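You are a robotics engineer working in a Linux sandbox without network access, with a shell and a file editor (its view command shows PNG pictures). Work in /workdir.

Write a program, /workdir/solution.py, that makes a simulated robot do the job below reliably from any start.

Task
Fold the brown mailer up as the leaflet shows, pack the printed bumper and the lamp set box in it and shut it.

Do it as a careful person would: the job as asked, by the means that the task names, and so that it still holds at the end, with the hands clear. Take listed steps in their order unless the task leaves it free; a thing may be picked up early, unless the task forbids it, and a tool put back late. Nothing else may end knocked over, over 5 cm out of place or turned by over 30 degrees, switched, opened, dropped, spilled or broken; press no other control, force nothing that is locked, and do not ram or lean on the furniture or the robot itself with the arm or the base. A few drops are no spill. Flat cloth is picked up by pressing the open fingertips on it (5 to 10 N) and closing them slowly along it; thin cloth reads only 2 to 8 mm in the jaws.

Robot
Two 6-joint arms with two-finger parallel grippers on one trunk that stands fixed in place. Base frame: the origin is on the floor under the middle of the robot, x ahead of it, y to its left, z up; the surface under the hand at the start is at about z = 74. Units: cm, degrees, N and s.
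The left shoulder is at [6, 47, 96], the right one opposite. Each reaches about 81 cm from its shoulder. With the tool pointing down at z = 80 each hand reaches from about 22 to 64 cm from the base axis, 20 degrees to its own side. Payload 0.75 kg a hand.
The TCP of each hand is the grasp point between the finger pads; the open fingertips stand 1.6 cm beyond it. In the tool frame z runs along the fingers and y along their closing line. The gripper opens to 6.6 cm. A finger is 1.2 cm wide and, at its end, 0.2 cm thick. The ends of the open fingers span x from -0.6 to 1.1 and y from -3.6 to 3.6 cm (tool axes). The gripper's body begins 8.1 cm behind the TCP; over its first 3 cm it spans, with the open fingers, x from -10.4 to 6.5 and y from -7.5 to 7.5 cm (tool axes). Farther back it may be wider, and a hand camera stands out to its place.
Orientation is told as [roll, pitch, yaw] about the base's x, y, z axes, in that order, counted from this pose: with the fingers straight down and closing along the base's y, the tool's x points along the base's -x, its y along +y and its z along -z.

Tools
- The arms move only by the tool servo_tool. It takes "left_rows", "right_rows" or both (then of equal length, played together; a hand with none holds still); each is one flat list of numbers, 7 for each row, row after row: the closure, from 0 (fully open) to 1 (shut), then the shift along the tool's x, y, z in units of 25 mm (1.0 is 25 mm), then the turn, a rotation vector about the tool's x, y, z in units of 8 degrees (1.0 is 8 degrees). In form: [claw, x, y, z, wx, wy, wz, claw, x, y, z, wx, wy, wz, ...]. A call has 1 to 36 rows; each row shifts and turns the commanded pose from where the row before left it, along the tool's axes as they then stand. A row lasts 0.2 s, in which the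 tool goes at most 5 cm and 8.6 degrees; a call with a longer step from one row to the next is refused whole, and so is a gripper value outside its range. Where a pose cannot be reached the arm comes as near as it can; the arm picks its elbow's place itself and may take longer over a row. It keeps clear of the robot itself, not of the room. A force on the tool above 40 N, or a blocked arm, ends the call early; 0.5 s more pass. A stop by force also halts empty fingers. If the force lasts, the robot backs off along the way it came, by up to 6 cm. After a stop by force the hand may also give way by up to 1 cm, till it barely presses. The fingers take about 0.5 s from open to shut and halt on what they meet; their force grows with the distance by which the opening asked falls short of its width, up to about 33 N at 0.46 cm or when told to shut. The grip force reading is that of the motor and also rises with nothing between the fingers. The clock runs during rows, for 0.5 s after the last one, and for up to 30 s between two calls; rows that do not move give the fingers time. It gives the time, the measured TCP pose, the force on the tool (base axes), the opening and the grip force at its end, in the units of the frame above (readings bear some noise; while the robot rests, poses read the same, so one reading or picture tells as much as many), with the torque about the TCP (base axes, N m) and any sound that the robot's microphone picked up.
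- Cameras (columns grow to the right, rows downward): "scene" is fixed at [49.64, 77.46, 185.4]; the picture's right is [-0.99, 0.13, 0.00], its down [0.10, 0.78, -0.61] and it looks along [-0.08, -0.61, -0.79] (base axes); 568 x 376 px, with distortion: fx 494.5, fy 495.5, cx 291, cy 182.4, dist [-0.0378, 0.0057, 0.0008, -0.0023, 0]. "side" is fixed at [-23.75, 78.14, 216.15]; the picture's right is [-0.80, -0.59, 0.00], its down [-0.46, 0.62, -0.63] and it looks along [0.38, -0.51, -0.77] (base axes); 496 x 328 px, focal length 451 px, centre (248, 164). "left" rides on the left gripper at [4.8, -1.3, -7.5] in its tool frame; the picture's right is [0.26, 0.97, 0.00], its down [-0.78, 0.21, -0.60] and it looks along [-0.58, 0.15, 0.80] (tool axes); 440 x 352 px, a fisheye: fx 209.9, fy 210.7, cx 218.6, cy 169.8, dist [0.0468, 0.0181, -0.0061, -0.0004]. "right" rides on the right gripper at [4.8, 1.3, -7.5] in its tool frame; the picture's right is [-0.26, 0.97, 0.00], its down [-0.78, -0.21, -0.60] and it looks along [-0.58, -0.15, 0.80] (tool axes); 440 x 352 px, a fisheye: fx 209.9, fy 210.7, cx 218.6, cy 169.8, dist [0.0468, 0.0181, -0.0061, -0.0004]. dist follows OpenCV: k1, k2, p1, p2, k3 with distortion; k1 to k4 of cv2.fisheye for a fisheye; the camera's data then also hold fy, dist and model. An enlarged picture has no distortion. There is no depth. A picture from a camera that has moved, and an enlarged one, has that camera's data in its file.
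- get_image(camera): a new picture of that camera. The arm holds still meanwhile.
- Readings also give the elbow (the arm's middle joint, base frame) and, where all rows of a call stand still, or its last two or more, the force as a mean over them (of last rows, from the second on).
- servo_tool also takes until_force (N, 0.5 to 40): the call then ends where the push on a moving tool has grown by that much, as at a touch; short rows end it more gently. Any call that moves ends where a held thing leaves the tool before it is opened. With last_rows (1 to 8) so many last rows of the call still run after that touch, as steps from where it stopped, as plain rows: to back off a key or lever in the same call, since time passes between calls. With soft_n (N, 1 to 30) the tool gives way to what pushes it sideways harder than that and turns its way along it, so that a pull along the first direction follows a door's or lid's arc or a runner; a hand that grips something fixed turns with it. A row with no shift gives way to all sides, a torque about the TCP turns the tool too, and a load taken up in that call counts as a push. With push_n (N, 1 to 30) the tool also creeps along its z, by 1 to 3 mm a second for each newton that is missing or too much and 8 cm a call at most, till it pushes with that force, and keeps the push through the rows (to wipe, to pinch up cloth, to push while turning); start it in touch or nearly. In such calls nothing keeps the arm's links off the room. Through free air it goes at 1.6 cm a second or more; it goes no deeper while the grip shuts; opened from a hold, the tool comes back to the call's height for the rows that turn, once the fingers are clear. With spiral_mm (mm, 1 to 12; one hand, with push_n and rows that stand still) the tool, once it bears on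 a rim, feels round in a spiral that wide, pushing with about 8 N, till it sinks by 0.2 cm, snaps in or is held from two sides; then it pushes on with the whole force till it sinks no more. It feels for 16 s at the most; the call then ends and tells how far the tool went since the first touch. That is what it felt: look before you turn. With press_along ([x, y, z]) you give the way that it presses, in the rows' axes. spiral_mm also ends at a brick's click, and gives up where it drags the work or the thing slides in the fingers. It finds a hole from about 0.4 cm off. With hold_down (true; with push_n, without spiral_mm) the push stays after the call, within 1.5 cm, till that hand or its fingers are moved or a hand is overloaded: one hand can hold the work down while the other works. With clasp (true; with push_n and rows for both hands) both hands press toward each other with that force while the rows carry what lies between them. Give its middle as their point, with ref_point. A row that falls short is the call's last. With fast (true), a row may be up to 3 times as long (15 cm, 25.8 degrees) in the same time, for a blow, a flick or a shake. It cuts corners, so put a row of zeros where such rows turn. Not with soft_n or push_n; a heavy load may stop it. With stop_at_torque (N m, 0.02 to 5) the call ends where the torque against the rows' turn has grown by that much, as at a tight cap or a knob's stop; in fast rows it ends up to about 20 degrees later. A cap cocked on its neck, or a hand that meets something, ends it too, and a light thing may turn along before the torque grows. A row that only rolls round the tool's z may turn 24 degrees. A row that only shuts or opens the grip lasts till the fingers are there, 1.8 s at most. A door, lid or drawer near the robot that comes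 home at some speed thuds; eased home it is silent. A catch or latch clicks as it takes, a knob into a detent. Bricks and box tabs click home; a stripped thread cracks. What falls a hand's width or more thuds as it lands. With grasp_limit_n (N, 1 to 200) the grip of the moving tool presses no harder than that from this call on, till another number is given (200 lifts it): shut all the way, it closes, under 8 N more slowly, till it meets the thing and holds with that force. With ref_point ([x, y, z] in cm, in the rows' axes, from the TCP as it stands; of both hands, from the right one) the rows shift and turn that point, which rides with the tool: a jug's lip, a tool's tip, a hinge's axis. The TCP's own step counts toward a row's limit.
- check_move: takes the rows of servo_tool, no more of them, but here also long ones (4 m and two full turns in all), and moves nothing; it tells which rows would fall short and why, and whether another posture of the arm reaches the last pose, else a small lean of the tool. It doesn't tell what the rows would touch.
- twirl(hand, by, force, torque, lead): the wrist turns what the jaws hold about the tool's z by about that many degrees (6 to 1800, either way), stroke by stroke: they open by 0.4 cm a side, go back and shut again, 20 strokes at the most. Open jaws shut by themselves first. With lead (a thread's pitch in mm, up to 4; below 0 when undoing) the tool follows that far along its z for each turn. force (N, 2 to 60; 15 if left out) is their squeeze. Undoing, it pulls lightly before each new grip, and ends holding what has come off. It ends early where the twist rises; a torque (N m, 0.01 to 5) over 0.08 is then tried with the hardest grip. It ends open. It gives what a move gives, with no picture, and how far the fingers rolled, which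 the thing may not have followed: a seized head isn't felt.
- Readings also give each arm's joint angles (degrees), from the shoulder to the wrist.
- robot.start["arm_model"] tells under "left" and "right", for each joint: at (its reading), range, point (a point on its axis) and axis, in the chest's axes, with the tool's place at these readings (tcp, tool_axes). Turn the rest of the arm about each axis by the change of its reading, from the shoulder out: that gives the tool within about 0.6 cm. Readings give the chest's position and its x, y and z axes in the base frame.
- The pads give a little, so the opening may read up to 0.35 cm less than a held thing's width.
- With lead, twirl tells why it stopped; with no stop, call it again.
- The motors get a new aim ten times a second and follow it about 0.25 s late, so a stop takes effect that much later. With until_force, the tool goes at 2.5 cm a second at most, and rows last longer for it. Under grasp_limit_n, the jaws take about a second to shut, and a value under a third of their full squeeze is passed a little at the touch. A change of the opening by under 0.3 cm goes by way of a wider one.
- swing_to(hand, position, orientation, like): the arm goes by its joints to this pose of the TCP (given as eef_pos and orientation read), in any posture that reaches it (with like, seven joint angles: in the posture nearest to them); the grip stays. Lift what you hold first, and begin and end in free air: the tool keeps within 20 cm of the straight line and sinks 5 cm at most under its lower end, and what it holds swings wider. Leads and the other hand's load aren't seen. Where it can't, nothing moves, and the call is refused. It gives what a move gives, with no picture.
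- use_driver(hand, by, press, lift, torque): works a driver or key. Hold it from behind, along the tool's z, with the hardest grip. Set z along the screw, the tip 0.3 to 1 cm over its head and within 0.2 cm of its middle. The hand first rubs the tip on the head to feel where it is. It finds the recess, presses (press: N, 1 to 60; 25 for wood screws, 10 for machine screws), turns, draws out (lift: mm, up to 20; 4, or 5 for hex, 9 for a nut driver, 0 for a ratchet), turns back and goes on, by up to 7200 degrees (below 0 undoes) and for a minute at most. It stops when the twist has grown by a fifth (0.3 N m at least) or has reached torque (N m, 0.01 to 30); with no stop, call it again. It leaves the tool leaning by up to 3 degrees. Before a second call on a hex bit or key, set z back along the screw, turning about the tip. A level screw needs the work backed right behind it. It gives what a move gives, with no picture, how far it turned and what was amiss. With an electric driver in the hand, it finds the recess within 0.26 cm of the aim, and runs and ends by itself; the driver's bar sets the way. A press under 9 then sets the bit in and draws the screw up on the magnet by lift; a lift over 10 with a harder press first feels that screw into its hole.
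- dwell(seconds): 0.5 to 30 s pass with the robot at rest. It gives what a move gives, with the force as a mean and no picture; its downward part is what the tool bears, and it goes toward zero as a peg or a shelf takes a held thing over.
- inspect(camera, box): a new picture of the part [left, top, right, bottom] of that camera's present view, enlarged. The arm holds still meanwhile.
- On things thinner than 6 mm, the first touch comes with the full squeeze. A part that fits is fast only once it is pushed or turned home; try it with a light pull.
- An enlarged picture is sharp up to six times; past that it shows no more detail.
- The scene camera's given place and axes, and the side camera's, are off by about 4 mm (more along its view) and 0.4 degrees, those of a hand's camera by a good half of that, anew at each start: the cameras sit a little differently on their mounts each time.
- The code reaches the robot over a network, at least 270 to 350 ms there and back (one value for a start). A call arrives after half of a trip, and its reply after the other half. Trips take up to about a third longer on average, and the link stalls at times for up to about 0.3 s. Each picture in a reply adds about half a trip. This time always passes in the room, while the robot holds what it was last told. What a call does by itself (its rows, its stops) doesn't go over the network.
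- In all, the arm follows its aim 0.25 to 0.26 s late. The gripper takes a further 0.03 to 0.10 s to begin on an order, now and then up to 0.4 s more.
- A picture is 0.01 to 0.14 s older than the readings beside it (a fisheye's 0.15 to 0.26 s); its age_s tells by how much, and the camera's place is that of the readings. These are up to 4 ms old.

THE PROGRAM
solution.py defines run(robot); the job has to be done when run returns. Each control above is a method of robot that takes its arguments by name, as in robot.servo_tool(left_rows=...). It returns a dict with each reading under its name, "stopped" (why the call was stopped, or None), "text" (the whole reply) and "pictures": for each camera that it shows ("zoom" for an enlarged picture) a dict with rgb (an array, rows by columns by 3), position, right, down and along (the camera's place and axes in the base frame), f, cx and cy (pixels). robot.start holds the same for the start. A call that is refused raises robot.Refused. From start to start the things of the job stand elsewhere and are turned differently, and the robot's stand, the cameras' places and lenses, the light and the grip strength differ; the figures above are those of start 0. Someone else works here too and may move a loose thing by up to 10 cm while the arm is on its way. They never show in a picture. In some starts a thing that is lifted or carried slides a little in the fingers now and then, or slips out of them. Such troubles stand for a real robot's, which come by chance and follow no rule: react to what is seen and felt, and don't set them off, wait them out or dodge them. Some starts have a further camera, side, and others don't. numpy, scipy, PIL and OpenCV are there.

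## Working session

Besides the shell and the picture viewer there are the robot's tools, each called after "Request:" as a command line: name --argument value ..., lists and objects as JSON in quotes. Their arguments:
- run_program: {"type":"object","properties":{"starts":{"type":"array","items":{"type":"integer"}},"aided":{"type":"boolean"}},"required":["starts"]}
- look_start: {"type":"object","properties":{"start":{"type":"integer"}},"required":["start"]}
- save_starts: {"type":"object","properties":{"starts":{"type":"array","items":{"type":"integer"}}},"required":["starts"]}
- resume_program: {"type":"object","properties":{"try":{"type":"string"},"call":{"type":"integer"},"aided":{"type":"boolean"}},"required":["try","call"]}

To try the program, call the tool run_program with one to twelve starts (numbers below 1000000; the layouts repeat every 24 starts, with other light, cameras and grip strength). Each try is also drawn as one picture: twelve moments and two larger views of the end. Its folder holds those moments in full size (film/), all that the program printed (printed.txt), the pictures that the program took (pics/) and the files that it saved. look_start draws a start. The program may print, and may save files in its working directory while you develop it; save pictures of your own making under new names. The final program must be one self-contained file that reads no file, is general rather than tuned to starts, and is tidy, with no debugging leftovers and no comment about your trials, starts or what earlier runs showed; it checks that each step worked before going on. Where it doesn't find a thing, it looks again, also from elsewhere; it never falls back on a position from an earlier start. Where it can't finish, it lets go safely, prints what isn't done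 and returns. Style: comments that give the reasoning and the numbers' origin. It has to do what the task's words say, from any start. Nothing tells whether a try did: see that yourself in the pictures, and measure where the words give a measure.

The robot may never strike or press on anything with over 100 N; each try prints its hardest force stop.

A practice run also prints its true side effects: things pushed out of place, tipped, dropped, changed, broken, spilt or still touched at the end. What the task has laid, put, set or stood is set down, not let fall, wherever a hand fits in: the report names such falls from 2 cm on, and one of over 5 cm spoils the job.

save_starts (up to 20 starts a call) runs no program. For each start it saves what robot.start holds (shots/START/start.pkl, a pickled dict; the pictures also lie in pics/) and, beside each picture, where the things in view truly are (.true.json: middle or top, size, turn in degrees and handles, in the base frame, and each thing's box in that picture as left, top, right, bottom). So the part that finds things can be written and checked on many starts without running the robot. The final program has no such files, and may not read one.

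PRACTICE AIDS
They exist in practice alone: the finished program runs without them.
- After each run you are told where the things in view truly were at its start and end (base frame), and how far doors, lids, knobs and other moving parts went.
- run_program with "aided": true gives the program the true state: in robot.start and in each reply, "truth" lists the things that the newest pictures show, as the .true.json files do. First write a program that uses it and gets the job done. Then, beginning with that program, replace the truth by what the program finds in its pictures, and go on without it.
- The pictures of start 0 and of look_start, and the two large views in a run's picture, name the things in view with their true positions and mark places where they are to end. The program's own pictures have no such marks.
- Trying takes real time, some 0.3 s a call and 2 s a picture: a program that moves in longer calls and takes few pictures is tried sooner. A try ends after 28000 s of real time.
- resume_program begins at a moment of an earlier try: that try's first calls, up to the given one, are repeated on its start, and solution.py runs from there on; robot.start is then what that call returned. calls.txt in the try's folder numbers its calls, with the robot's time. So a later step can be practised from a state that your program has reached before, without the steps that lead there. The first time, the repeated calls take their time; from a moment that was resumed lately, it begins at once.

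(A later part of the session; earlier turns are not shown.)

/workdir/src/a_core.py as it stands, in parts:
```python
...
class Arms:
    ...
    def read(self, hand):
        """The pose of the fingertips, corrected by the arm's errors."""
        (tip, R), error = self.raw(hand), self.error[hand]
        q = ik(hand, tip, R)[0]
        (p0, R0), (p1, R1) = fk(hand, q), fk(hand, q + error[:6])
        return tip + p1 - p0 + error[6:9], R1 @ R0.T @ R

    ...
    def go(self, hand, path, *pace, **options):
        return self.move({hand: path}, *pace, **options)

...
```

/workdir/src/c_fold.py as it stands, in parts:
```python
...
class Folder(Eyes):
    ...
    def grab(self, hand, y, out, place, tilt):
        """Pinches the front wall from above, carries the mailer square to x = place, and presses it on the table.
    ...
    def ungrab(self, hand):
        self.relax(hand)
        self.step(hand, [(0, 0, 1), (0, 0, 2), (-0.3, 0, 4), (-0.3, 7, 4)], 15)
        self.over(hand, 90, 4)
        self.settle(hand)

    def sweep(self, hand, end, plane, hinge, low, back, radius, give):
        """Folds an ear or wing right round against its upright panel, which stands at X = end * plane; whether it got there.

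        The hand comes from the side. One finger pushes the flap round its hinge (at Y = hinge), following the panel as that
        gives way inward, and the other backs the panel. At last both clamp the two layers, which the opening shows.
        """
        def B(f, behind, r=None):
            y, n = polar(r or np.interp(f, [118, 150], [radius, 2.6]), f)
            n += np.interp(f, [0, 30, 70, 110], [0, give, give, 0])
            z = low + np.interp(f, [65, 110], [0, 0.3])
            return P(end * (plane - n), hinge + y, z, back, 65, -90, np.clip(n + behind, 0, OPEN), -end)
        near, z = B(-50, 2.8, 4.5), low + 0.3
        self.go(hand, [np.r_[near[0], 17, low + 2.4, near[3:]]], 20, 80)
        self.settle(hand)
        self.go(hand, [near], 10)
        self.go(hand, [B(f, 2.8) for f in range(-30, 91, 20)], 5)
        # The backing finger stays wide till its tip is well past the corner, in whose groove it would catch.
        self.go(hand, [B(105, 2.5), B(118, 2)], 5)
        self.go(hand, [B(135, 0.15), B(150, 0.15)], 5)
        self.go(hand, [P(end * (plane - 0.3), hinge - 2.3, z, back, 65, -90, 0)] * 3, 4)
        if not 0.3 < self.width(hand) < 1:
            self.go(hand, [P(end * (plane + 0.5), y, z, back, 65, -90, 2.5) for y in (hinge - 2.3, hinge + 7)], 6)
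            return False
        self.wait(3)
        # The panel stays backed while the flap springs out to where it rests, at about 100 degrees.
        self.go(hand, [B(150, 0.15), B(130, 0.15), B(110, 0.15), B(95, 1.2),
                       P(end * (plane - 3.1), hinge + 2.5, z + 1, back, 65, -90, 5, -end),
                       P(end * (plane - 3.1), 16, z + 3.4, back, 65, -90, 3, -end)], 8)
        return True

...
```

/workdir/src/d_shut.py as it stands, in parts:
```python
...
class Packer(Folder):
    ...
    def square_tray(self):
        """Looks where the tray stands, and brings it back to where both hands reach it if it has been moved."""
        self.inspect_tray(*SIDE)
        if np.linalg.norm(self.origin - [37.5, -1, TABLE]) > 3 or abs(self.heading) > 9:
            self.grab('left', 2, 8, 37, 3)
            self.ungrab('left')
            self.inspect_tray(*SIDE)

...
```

```bash
cd /workdir && sed -n '322,378p' runs/076_start55/log.txt | grep -E "sweep|wing|tuck" | cut -c1-170; echo; grep -E "sweep:2[0-9].*[LR]w|sweep:19.*[LR]w" runs/076_*/log.txt | cut -c10-160; cat dev/r1.py mk.sh; ls dev
```

```text
309 sweep:12 |l 8.9,16.8,12.7 e-0.2,-0.2,0.1 F-17,3,4 w0.03 |box 0.3,0.5 -0
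310 sweep:14 |l 9.1,10.6,10.0 e0.0,0.0,-0.2 F-15,6,5 w0.03 |box 0.3,0.5 -0
311 sweep:15 |l 5.1,8.0,10.0 e0.3,0.3,-0.3 F-13,11,4 w6.57 |box 0.3,0.5 -0 t3 F91 Lw96
312 sweep:17 |l 5.0,5.9,10.2 e0.2,0.0,-0.2 F-14,9,5 w5.46 |box 0.3,0.5 -0 t1 F89 Lw129 lid-2
313 sweep:18 |l 5.2,5.7,10.2 e0.1,0.3,-0.3 F-16,8,5 w1.32 |box 0.3,0.5 -0 Li97 Lt82 Lw157 lid-0
314 sweep:19 |l 5.4,5.7,10.2 e0.1,0.3,-0.3 F-17,10,4 w0.51 |box 0.3,0.5 -0 Lw172 lid-2
316 sweep:25 |l 4.1,16.0,13.8 e0.1,-0.0,-0.1 F13,-5,-8 w2.98 |box 0.3,0.5 -0 B89 Lw100
332 sweep:12 |r 9.1,-17.1,12.5 e0.1,-0.1,-0.1 F-14,-2,4 w0.01 |box 0.2,0.0 1
333 sweep:14 |r 8.9,-10.5,10.0 e-0.1,0.1,-0.2 F-14,-8,6 w0.01 |box 0.2,-0.1 1
334 sweep:15 |r 5.0,-7.9,10.0 e0.3,-0.2,-0.2 F-11,-12,6 w6.53 |box 0.2,-0.1 0 t1 B91 Rw97 lid2
335 sweep:17 |r 4.8,-5.8,10.1 e-0.0,0.0,-0.3 F-13,-11,7 w5.46 |box 0.2,-0.1 0 Rw130 lid-2
336 sweep:18 |r 5.1,-5.6,10.2 e0.1,-0.2,-0.3 F-15,-10,5 w1.28 |box 0.2,-0.1 0 Rw158 lid-0
337 sweep:19 |r 5.4,-5.6,10.3 e0.1,-0.2,-0.2 F-14,-9,7 w0.51 |box 0.2,-0.1 0 Rw172
339 sweep:25 |r 3.9,-15.9,13.7 e-0.1,0.1,-0.1 F14,6,-9 w2.99 |box 0.2,-0.1 1 B83 Lw92 Rw81
343 tuck:8 |r 5.9,-4.7,22.0 e-0.1,-0.2,-0.8 F-19,-19,-7 w6.56 |box 0.2,0.1 0
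344 tuck:10 |r 5.6,-4.3,17.0 e-0.2,0.2,-0.5 F-9,-9,1 w0.17 |box 0.2,0.1 0 B85 lid4 tuck-2
345 tuck:19 |r 6.1,-4.3,17.1 e0.2,0.2,-0.3 F4,7,3 w0.17 |box 0.2,0.1 1 t1 B84 lid2 tuck16
346 tuck:19 |r 7.1,-4.3,16.8 e-0.2,0.2,-0.2 F1,5,6 w0.19 |box 0.2,0.1 1 lid-3 tuck31
347 tuck:19 |r 9.5,-4.2,16.0 e-0.3,0.3,0.2 F-5,-2,7 w0.19 |box 0.2,0.1 1 lid-18 tuck49
348 tuck:19 |r 12.1,-4.2,14.3 e-0.1,0.3,0.5 F1,4,10 w0.20 |box 0.2,0.1 1 lid-35 tuck70
349 tuck:19 |r 13.6,-4.1,12.4 e0.1,0.4,0.9 F3,2,9 w0.17 |box 0.2,0.1 1 lid-49 tuck86
350 tuck:19 |r 14.4,-4.1,10.8 e0.3,0.4,1.1 F6,5,10 w0.17 |box 0.2,0.1 1 lid-60 tuck99
352 tuck:23 |r 11.2,-4.4,15.2 e0.1,0.1,0.1 F7,7,-5 w2.97 |box 0.2,-0.0 0 lid-33 tuck57
353 tuck:24 |r 0.1,-14.8,22.3 e0.1,0.2,0.3 F13,13,1 w2.97 |box 0.2,-0.0 0

start49/log.txt:170 sweep:19 |l 5.1,6.4,3.7 e0.2,0.2,-0.1 F-14,8,11 w0.49 |box 0.4,-0.2 1 B93 Lbe172 !! lbig~Lw 0.8@0/3
start49/log.txt:201 sweep:19 |r 5.1,-6.3,3.6 e0.2,-0.1,-0.2 F-13,-8,8 w0.59 |box 0.2,-0.1 0 B89 F87 Lfe97 Rbe172 !! rbig~Rw 0.5@0/3
start49/log.txt:203 sweep:25 |r 3.7,-15.9,7.5 e-0.0,0.1,0.2 F11,4,-10 w2.94 |box 0.2,-0.1 0 B84 Rbe100 !! rbig~Rw 0.7@0/10
start49/log.txt:334 sweep:19 |l 5.6,5.7,10.3 e0.3,0.3,-0.2 F-15,9,5 w0.47 |box 0.1,0.2 -1 t1 Lw172
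start49/log.txt:336 sweep:25 |l 3.8,16.0,13.7 e-0.2,0.0,-0.2 F14,-5,-9 w3.02 |box 0.1,0.2 -1 t1 Lw97
start49/log.txt:357 sweep:19 |r 5.4,-5.7,10.3 e0.1,-0.3,-0.2 F-13,-8,5 w0.46 |box 0.1,-0.0 0 Rw172
start49/log.txt:359 sweep:25 |r 3.9,-15.9,14.0 e-0.1,0.1,0.1 F12,5,-7 w3.01 |box 0.1,-0.1 1 Lw93 Rw100
start50/log.txt:163 sweep:19 |l 5.1,6.2,3.8 e0.1,0.0,-0.0 F-15,9,11 w0.45 |box 0.1,-0.2 -0 B92 Lbe172 !! lbig~Lw 0.9@0/3
start50/log.txt:194 sweep:19 |r 5.0,-6.3,3.5 e0.0,-0.1,-0.3 F-16,-9,9 w0.53 |box -0.0,0.0 -1 B93 Rbe172 !! rbig~Rw 0.8@0/3
start50/log.txt:196 sweep:25 |r 3.4,-15.9,7.3 e-0.2,0.1,-0.1 F13,5,-11 w2.98 |box 0.1,0.0 0 B86 Rbe100 !! rbig~Rw 0.7@0/10
start50/log.txt:320 sweep:19 |l 5.3,5.8,10.1 e0.0,0.4,-0.4 F-16,8,5 w0.43 |box -0.0,0.3 -1 Lw172
start50/log.txt:322 sweep:25 |l 3.9,15.9,14.1 e-0.1,-0.1,0.2 F13,-4,-8 w3.04 |box -0.0,0.3 -1 B88 Lw100
start50/log.txt:343 sweep:19 |r 5.5,-5.8,10.3 e0.2,-0.4,-0.2 F-14,-10,6 w0.45 |box -0.1,0.1 0 Rw172
start50/log.txt:345 sweep:25 |r 3.9,-16.0,13.9 e-0.1,-0.0,0.1 F14,5,-8 w3.02 |box -0.1,0.1 0 B86 Lw95 Rw100
start55/log.txt:147 sweep:19 |l 5.2,6.4,3.5 e0.2,0.2,-0.3 F-12,9,9 w0.44 |box 0.5,-0.1 0 Lbe172 !! lbig~Lw 0.7@0/3
start55/log.txt:149 sweep:25 |l 3.6,15.8,7.3 e-0.1,-0.2,-0.1 F12,-4,-11 w3.05 |box 0.6,-0.1 0 B87 Lbe100 !! lbig~Lw 0.7@0/10
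start55/log.txt:178 sweep:19 |r 5.1,-6.2,3.6 e0.1,-0.0,-0.2 F-18,-9,11 w0.54 |box 0.4,0.1 1 B91 Rbe172 !! rbig~Rw 0.8@0/3
start55/log.txt:180 sweep:25 |r 3.8,-15.8,7.2 e0.1,0.2,-0.1 F13,5,-12 w3.04 |box 0.4,0.1 1 B85 Rbe100 Rw2 !! rbig~Rw 0.8@0/10
start55/log.txt:314 sweep:19 |l 5.4,5.7,10.2 e0.1,0.3,-0.3 F-17,10,4 w0.51 |box 0.3,0.5 -0 Lw172 lid-2
start55/log.txt:316 sweep:25 |l 4.1,16.0,13.8 e0.1,-0.0,-0.1 F13,-5,-8 w2.98 |box 0.3,0.5 -0 B89 Lw100
start55/log.txt:337 sweep:19 |r 5.4,-5.6,10.3 e0.1,-0.2,-0.2 F-14,-9,7 w0.51 |box 0.2,-0.1 0 Rw172
start55/log.txt:339 sweep:25 |r 3.9,-15.9,13.7 e-0.1,0.1,-0.1 F14,6,-9 w2.99 |box 0.2,-0.1 1 B83 Lw92 Rw81
start58/log.txt:197 sweep:19 |r 5.0,-6.3,3.6 e0.0,-0.1,-0.2 F-16,-9,11 w0.47 |box -0.0,-0.3 0 B92 Rbe172 Rw2 !! rbig~Rw 0.3@0/3
start58/log.txt:199 sweep:25 |r 3.6,-16.0,7.3 e-0.1,-0.0,-0.0 F10,3,-10 w3.03 |box -0.0,-0.3 0 B85 Lfe88 Rbe100 !! rbig~Rw 0.4@0/10
start58/log.txt:322 sweep:19 |l 5.5,5.7,10.3 e0.2,0.3,-0.2 F-17,9,6 w0.55 |box -0.2,-0.2 -1 F88 Lw172
start58/log.txt:324 sweep:25 |l 4.0,16.0,13.9 e0.0,-0.0,0.0 F16,-6,-8 w3.05 |box -0.2,-0.2 -1 B88 Lw100
start58/log.txt:345 sweep:19 |r 5.4,-5.6,10.4 e0.1,-0.2,-0.1 F-14,-9,6 w0.49 |box -0.2,-0.5 0 Rw172
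start58/log.txt:347 sweep:25 |r 4.0,-15.9,14.0 e0.0,0.1,0.2 F12,5,-9 w3.03 |box -0.2,-0.5 0 Lw92 Rw100
start60/log.txt:171 sweep:19 |l 5.1,6.4,3.5 e0.1,0.2,-0.3 F-14,9,9 w0.42 |box 0.4,-0.4 -0 B94 Lbe172 !! lbig~Lw 0.8@0/3
start60/log.txt:202 sweep:19 |r 4.9,-6.3,3.7 e-0.0,-0.1,-0.1 F-18,-10,12 w0.46 |box 0.1,0.2 0 B91 Lfe92 Rbe172 !! rbig~Rw 0.8@0/3
start60/log.txt:204 sweep:25 |r 3.7,-16.1,7.2 e0.0,-0.1,-0.1 F14,5,-11 w3.02 |box 0.2,0.2 0 B85 Rbe100 Rw2 !! rbig~Rw 0.8@0/10
start60/log.txt:329 sweep:19 |l 5.5,5.5,10.3 e0.2,0.1,-0.2 F-14,8,6 w0.49 |box 0.3,0.0 -1 t1 Lw172
start60/log.txt:331 sweep:25 |l 3.9,16.0,13.7 e-0.1,0.0,-0.1 F13,-5,-8 w3.00 |box 0.3,0.0 -1 B89 Li97 Lw100
start60/log.txt:352 sweep:19 |r 5.5,-5.6,10.2 e0.2,-0.2,-0.3 F-12,-7,4 w0.51 |box 0.0,-0.2 0 Rw172
start60/log.txt:354 sweep:25 |r 4.0,-15.9,13.9 e-0.0,0.1,0.0 F13,7,-9 w3.03 |box 0.1,-0.3 0 B84 Lw92 Rw97
start61/log.txt:176 sweep:25 |l 3.8,15.9,7.3 e0.1,-0.1,-0.0 F12,-5,-11 w2.96 |box -0.1,-0.4 -0 B86 Lbe100 Lw2
start61/log.txt:205 sweep:19 |r 5.2,-6.3,3.8 e0.2,-0.1,-0.0 F-13,-6,8 w0.66 |box -0.3,-0.0 0 Rbe172 !! rbig~Rw 0.6@0/3
start61/log.txt:207 sweep:25 |r 3.8,-15.9,7.4 e0.1,0.1,0.0 F11,4,-10 w2.97 |box -0.3,-0.0 0 B85 Rbe100 !! rbig~Rw 0.6@0/10
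start61/log.txt:345 sweep:19 |l 5.1,5.6,10.4 e-0.2,0.2,-0.1 F-13,7,5 w0.50 |box -0.4,0.1 -1 Lw172
start61/log.txt:347 sweep:25 |l 3.7,16.1,13.9 e-0.3,0.1,0.1 F14,-6,-8 w3.03 |box -0.4,0.2 -1 B89 Lw100 lid-2
start61/log.txt:368 sweep:19 |r 5.5,-5.6,10.3 e0.2,-0.2,-0.2 F-9,-6,5 w0.64 |box -0.5,-0.3 1 Rw172
start61/log.txt:370 sweep:25 |r 3.9,-15.8,14.0 e-0.1,0.2,0.1 F11,6,-8 w3.03 |box -0.4,-0.3 1 B84 Lw92 Rw80
start63/log.txt:210 sweep:19 |l 5.1,6.5,3.7 e0.1,0.3,-0.1 F-13,8,8 w0.50 |box 0.4,-0.3 0 B93 Lbe172 !! lbig~Lw 0.8@0/3
start63/log.txt:241 sweep:19 |r 4.8,-6.2,3.7 e-0.2,0.0,-0.1 F-12,-7,6 w0.53 |box 0.1,-0.2 -0 B93 Rbe172 !! rbig~Rw 0.6@0/3
start63/log.txt:243 sweep:25 |r 3.6,-15.9,7.7 e-0.1,0.1,0.3 F11,4,-8 w2.98 |box 0.2,-0.2 -0 B85 Lfe85 Rbe100 !! rbig~Rw 0.5@0/10
start63/log.txt:370 sweep:19 |l 5.4,5.5,10.3 e0.1,0.1,-0.2 F-15,7,4 w0.61 |box 0.1,0.1 -1 Lw172
start63/log.txt:372 sweep:25 |l 3.7,15.9,13.8 e-0.3,-0.1,-0.0 F12,-4,-8 w3.02 |box 0.1,0.2 -1 B88 Lw100
start63/log.txt:393 sweep:19 |r 5.5,-5.7,10.3 e0.2,-0.3,-0.2 F-13,-8,4 w0.48 |box 0.2,-0.1 0 Rw172
start63/log.txt:395 sweep:25 |r 4.0,-15.8,14.0 e0.0,0.2,0.1 F11,5,-7 w2.96 |box 0.2,-0.2 0 B83 Lw94 Rw85
start64/log.txt:172 sweep:19 |l 5.0,6.4,3.6 e0.1,0.2,-0.2 F-12,6,10 w0.47 |box 0.3,0.1 -0 B92 Lbe172 !! lbig~Lw 0.5@0/3
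start64/log.txt:174 sweep:25 |l 3.7,16.1,7.1 e0.1,0.1,-0.2 F14,-5,-12 w3.03 |box 0.3,0.1 -0 B87 Lbe100 !! lbig~Lw 0.7@0/10
start64/log.txt:203 sweep:19 |r 5.0,-6.4,3.6 e-0.0,-0.2,-0.2 F-14,-7,8 w0.48 |box 0.2,0.1 -1 B93 Rbe172 !! rbig~Rw 0.6@0/3
start64/log.txt:205 sweep:25 |r 3.7,-16.0,7.6 e-0.0,0.0,0.2 F11,4,-10 w2.96 |box 0.2,0.1 -1 B87 Rbe100 !! rbig~Rw 0.6@0/10
start64/log.txt:327 sweep:19 |l 5.5,5.7,10.2 e0.2,0.3,-0.3 F-17,11,6 w0.49 |box 0.1,0.4 -2 Lw172
start64/log.txt:329 sweep:25 |l 4.0,16.0,13.7 e0.0,-0.0,-0.2 F15,-5,-10 w3.00 |box 0.1,0.4 -2 Lw100
start64/log.txt:350 sweep:19 |r 5.6,-5.6,10.3 e0.3,-0.2,-0.2 F-9,-6,4 w0.50 |box 0.1,0.0 0 Rw172
start64/log.txt:352 sweep:25 |r 4.0,-15.9,14.1 e0.0,0.1,0.2 F12,5,-8 w3.04 |box 0.1,0.0 0 B86 Lw97 Rw100
start65/log.txt:201 sweep:19 |r 5.2,-6.3,3.7 e0.2,-0.1,-0.1 F-13,-7,8 w0.62 |box -0.1,-0.4 -0 B89 F87 Rbe172 !! rrail~Rw 0.8@0/3; rbig~Rw 0.5@0/3
start65/log.txt:203 sweep:25 |r 3.6,-15.9,7.4 e-0.0,0.1,0.1 F13,3,-11 w3.03 |box -0.1,-0.4 -0 B84 Rbe100 !! rrail~Rw 0.8@0/10; rbig~Rw 0.2@0/10
start65/log.txt:323 sweep:19 |l 5.6,5.9,10.2 e0.3,0.5,-0.3 F-13,9,5 w0.44 |box -0.1,-0.3 -1 Lw172
start65/log.txt:325 sweep:25 |l 4.0,16.0,13.8 e0.0,-0.0,-0.1 F13,-5,-8 w3.00 |box -0.1,-0.3 -1 Lw100
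start65/log.txt:347 sweep:19 |r 5.3,-5.7,10.2 e-0.0,-0.3,-0.3 F-11,-8,5 w0.47 |box -0.3,-0.6 0 Rw172
start65/log.txt:349 sweep:25 |r 3.9,-16.0,14.0 e-0.1,-0.0,0.2 F11,5,-9 w2.97 |box -0.3,-0.6 0 Lw92 Rw100
start66/log.txt:164 sweep:19 |l 5.2,6.5,3.6 e0.2,0.3,-0.2 F-16,7,9 w0.53 |box 0.6,-0.2 0 B91 Lbe172 !! lbig~Lw 0.7@0/3
start66/log.txt:166 sweep:25 |l 3.5,16.0,7.2 e-0.1,-0.0,-0.2 F12,-4,-11 w2.98 |box 0.6,-0.2 0 B84 Lbe100 !! lbig~Lw 0.8@0/10
start66/log.txt:195 sweep:19 |r 5.0,-6.3,3.7 e-0.0,-0.1,-0.1 F-14,-7,10 w0.53 |box 0.3,-0.1 -1 B92 Rbe172 !! rbig~Rw 0.4@0/3
start66/log.txt:197 sweep:25 |r 3.5,-16.0,7.1 e-0.2,0.0,-0.3 F12,4,-12 w3.03 |box 0.3,-0.1 -1 B86 Rbe100 Rw2 !! rbig~Rw 0.6@0/10
start66/log.txt:324 sweep:19 |l 5.3,5.7,10.1 e0.0,0.3,-0.4 F-15,8,5 w0.49 |box 0.3,0.2 -1 Lw172
start66/log.txt:326 sweep:25 |l 4.0,15.9,13.7 e-0.0,-0.1,-0.1 F15,-5,-8 w2.96 |box 0.3,0.2 -1 B88 F88 Lw100
start66/log.txt:347 sweep:19 |r 5.4,-5.6,10.2 e0.1,-0.2,-0.3 F-13,-8,5 w0.47 |box 0.2,-0.2 0 Rw172
start66/log.txt:349 sweep:25 |r 3.9,-16.0,13.8 e-0.1,0.0,-0.1 F11,5,-8 w3.02 |box 0.3,-0.3 0 B85 Lw95 Rw94
start68/log.txt:180 sweep:25 |l 3.7,15.9,7.4 e0.0,-0.1,0.1 F12,-4,-10 w3.00 |box 0.5,-0.5 -0 B85 Lbe100 Lw2
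start68/log.txt:209 sweep:19 |r 5.1,-6.4,3.5 e0.1,-0.2,-0.3 F-13,-8,10 w0.50 |box 0.3,-0.3 -0 t1 B92 Rbe172 !! rbig~Rw 0.3@0/3
start68/log.txt:211 sweep:25 |r 3.7,-16.1,7.2 e-0.0,-0.1,-0.1 F11,4,-11 w3.02 |box 0.3,-0.3 -0 t1 B85 Lfe85 Rbe100 !! rbig~Rw 0.4@0/10
start68/log.txt:334 sweep:19 |l 5.4,5.8,10.2 e0.1,0.4,-0.3 F-15,9,4 w0.46 |box 0.3,-0.1 -1 Lw172
start68/log.txt:336 sweep:25 |l 3.8,15.9,13.9 e-0.2,-0.1,0.0 F13,-5,-8 w2.96 |box 0.3,-0.1 -1 B88 Lw100
start68/log.txt:357 sweep:19 |r 5.3,-5.7,10.2 e0.0,-0.3,-0.3 F-13,-8,6 w0.50 |box 0.2,-0.4 0 Rw172
start68/log.txt:359 sweep:25 |r 3.9,-16.0,14.0 e-0.1,0.0,0.1 F12,4,-8 w3.03 |box 0.2,-0.4 0 B87 Lw94 Rw100
start71/log.txt:184 sweep:19 |l 5.0,6.1,3.8 e0.0,-0.1,-0.0 F-16,8,9 w0.49 |box 0.3,-0.4 -1 B93 F88 Lbe172 !! lbig~Lw 0.9@0/3
start71/log.txt:215 sweep:19 |r 5.0,-6.4,3.7 e0.1,-0.2,-0.1 F-13,-8,9 w0.45 |box 0.2,-0.2 -1 B93 Rbe172 !! rbig~Rw 0.6@0/3
start71/log.txt:217 sweep:25 |r 3.6,-15.9,7.6 e-0.0,0.1,0.3 F13,5,-10 w3.00 |box 0.3,-0.2 -1 B86 Rbe100 !! rbig~Rw 0.5@0/10
start71/log.txt:342 sweep:19 |l 5.4,5.6,10.2 e0.1,0.2,-0.3 F-17,8,4 w0.49 |box 0.1,-0.0 -1 Lw172 lid-1
start71/log.txt:344 sweep:25 |l 4.1,16.0,14.0 e0.1,0.0,0.1 F14,-6,-8 w3.05 |box 0.1,-0.0 -1 B88 Lw100
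start71/log.txt:366 sweep:19 |r 5.2,-5.5,10.4 e-0.1,-0.1,-0.1 F-13,-8,4 w0.51 |box 0.2,-0.3 1 Rw172
start71/log.txt:368 sweep:25 |r 4.0,-15.9,13.9 e-0.0,0.1,0.1 F12,6,-8 w3.02 |box 0.2,-0.4 1 Lw94 Rw101 lid-2
def run(robot):
    stages(Bot(robot),STAGES)
cat src/a_core.py src/b_see.py src/c_fold.py src/d_shut.py src/e_job.py dev/devlib.py dev/bot.py "$@" > solution.py
bot.py
cal.py
cal2.py
cal3.py
devlib.py
e1.py
e2.py
e3.py
f0.py
f1.py
f2.py
f3.py
f4.py
f5.py
f6.py
g.py
h.py
i.py
idk.py
j.py
kin.py
lib.py
mock.py
mont.py
opt.py
p1.py
p2.py
r1.py
r2.py
r3.py
r4.py
rect.py
rest.py
rolls.py
rolls2.py
rolls3.py
rolls4.py
sab.py
shuts.py
spotstat.py
t_lay.py
t_look.py
t_reopen.py
t_search.py
t_shut.py
t_spot.py
t_spot2.py
t_tray.py
top.py
```

```bash
cd /workdir && for r in 076_start50 075_start28 076_start49; do echo $r; sed -n '/MARK pack_both/,/is_shut True/p' runs/$r/log.txt | grep -E " shut:(27|28|30|32|33)" | sed -E 's/ F-?[0-9]+,[-0-9,]+ / /; s/\|box [-0-9., ]+ / /' | cut -c5-110 | tail -9; done
python3 - <<'E'
p='src/c_fold.py'; s=open(p).read()
s=s.replace('''        # The panel stays backed while the flap springs out to where it rests, at about 100 degrees.
        self.go(hand, [B(150, 0.15), B(130, 0.15), B(110, 0.15), B(95, 1.2),
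''','''        # The panel stays backed while the flap springs out to where it rests, at about 100 degrees. The finger stays well within
        # the flap's edge: let off that early, the flap would fly farther open, and stay so.
        self.go(hand, [B(150, 0.15), B(130, 0.15, 3), B(110, 0.15, 3), B(100, 0.3, 3), B(90, 1.2, 3),
''')
open(p,'w').write(s)
p='src/d_shut.py'; s=open(p).read()
s=s.replace('''            self.grab('left', 2, 8, 37, 3)
            self.ungrab('left')
''','''            # Turned to the left, the front wall is beyond the roll of the left wrist, and the other way round.
            hand = 'right' if self.heading > 0 else 'left'
            self.grab(hand, 2, 8, 37, 3)
            self.ungrab(hand)
''')
open(p,'w').write(s)
E
sh mk.sh dev/r1.py && python3 dev/mock.py 6 | tail -5
```

```text
076_start50
shut:27 |l -2.2,1.7,9.3 e-0.4,-0.3,-0.5 w3.85  lid57 tuck112
shut:27 |l -2.4,1.7,8.1 e-0.2,-0.3,-0.6 w3.83  lid65 tuck113
shut:27 |l -2.5,1.9,7.1 e0.1,-0.1,-0.5 w3.84  lid70
shut:28 |l -3.7,2.0,8.7 e0.6,0.0,-0.3 w6.29  F83 lid76 tuck97
shut:30 |l -4.0,2.0,7.1 e0.5,0.0,-0.5 w6.28  lid85 tuck92
shut:30 |l -4.2,2.1,6.1 e0.5,0.1,-0.4 w6.28  lid91 tuck88
shut:30 |l -4.2,2.1,5.8 e0.5,0.1,0.2 w6.25  -2
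shut:32 |l -4.4,2.1,6.3 e0.2,0.1,-0.8 w6.24  -2
shut:33 |l -4.3,2.3,11.0 e0.3,0.3,-1.1 w6.24  -2
075_start28
shut:27 |l -1.9,1.7,9.8 e-0.1,-0.3,0.0 w3.98  tuck115
shut:27 |l -2.2,1.7,8.8 e0.1,-0.3,0.1 w3.93  lid56
shut:27 |l -2.4,1.8,7.6 e0.1,-0.2,-0.0 w3.69  lid66
shut:28 |l -3.4,1.9,9.1 e0.8,-0.1,0.1 w6.33  F83 lid71 tuck98
shut:30 |l -3.9,1.9,7.4 e0.7,-0.1,-0.1 w6.30  lid82 tuck94
shut:30 |l -4.0,2.0,6.4 e0.6,-0.0,-0.1 w6.35  lid89 tuck90
shut:30 |l -4.1,2.0,5.8 e0.6,-0.0,0.2 w6.27  lid91 tuck88
shut:32 |l -4.3,2.0,6.8 e0.3,-0.0,-0.4 w6.29  0
shut:33 |l -4.3,2.2,11.6 e0.3,0.2,-0.6 w6.29  0
076_start49
shut:27 |l -1.9,1.7,9.9 e-0.1,-0.3,0.1 w3.70  lid48 tuck116
shut:27 |l -2.3,1.7,8.8 e0.0,-0.3,0.1 w3.71  lid56
shut:27 |l -2.5,1.8,7.8 e0.1,-0.2,0.2 w3.67  lid65
shut:28 |l -3.5,1.9,9.3 e0.8,-0.1,0.3 w6.18  lid70 tuck104
shut:30 |l -3.9,1.8,7.7 e0.6,-0.2,0.2 w6.19  lid80 tuck98
shut:30 |l -4.1,1.9,6.6 e0.5,-0.1,0.2 w6.21  F89 lid87 tuck93
shut:30 |l -4.2,1.9,5.9 e0.5,-0.1,0.3 w6.20  lid91 tuck88
shut:32 |l -4.3,2.0,7.0 e0.3,-0.0,-0.1 w6.20  -0
shut:33 |l -4.2,2.1,11.7 e0.5,0.1,-0.5 w6.20  -0
223 roll:17   HH 2.0 cam/rail@0/2
```

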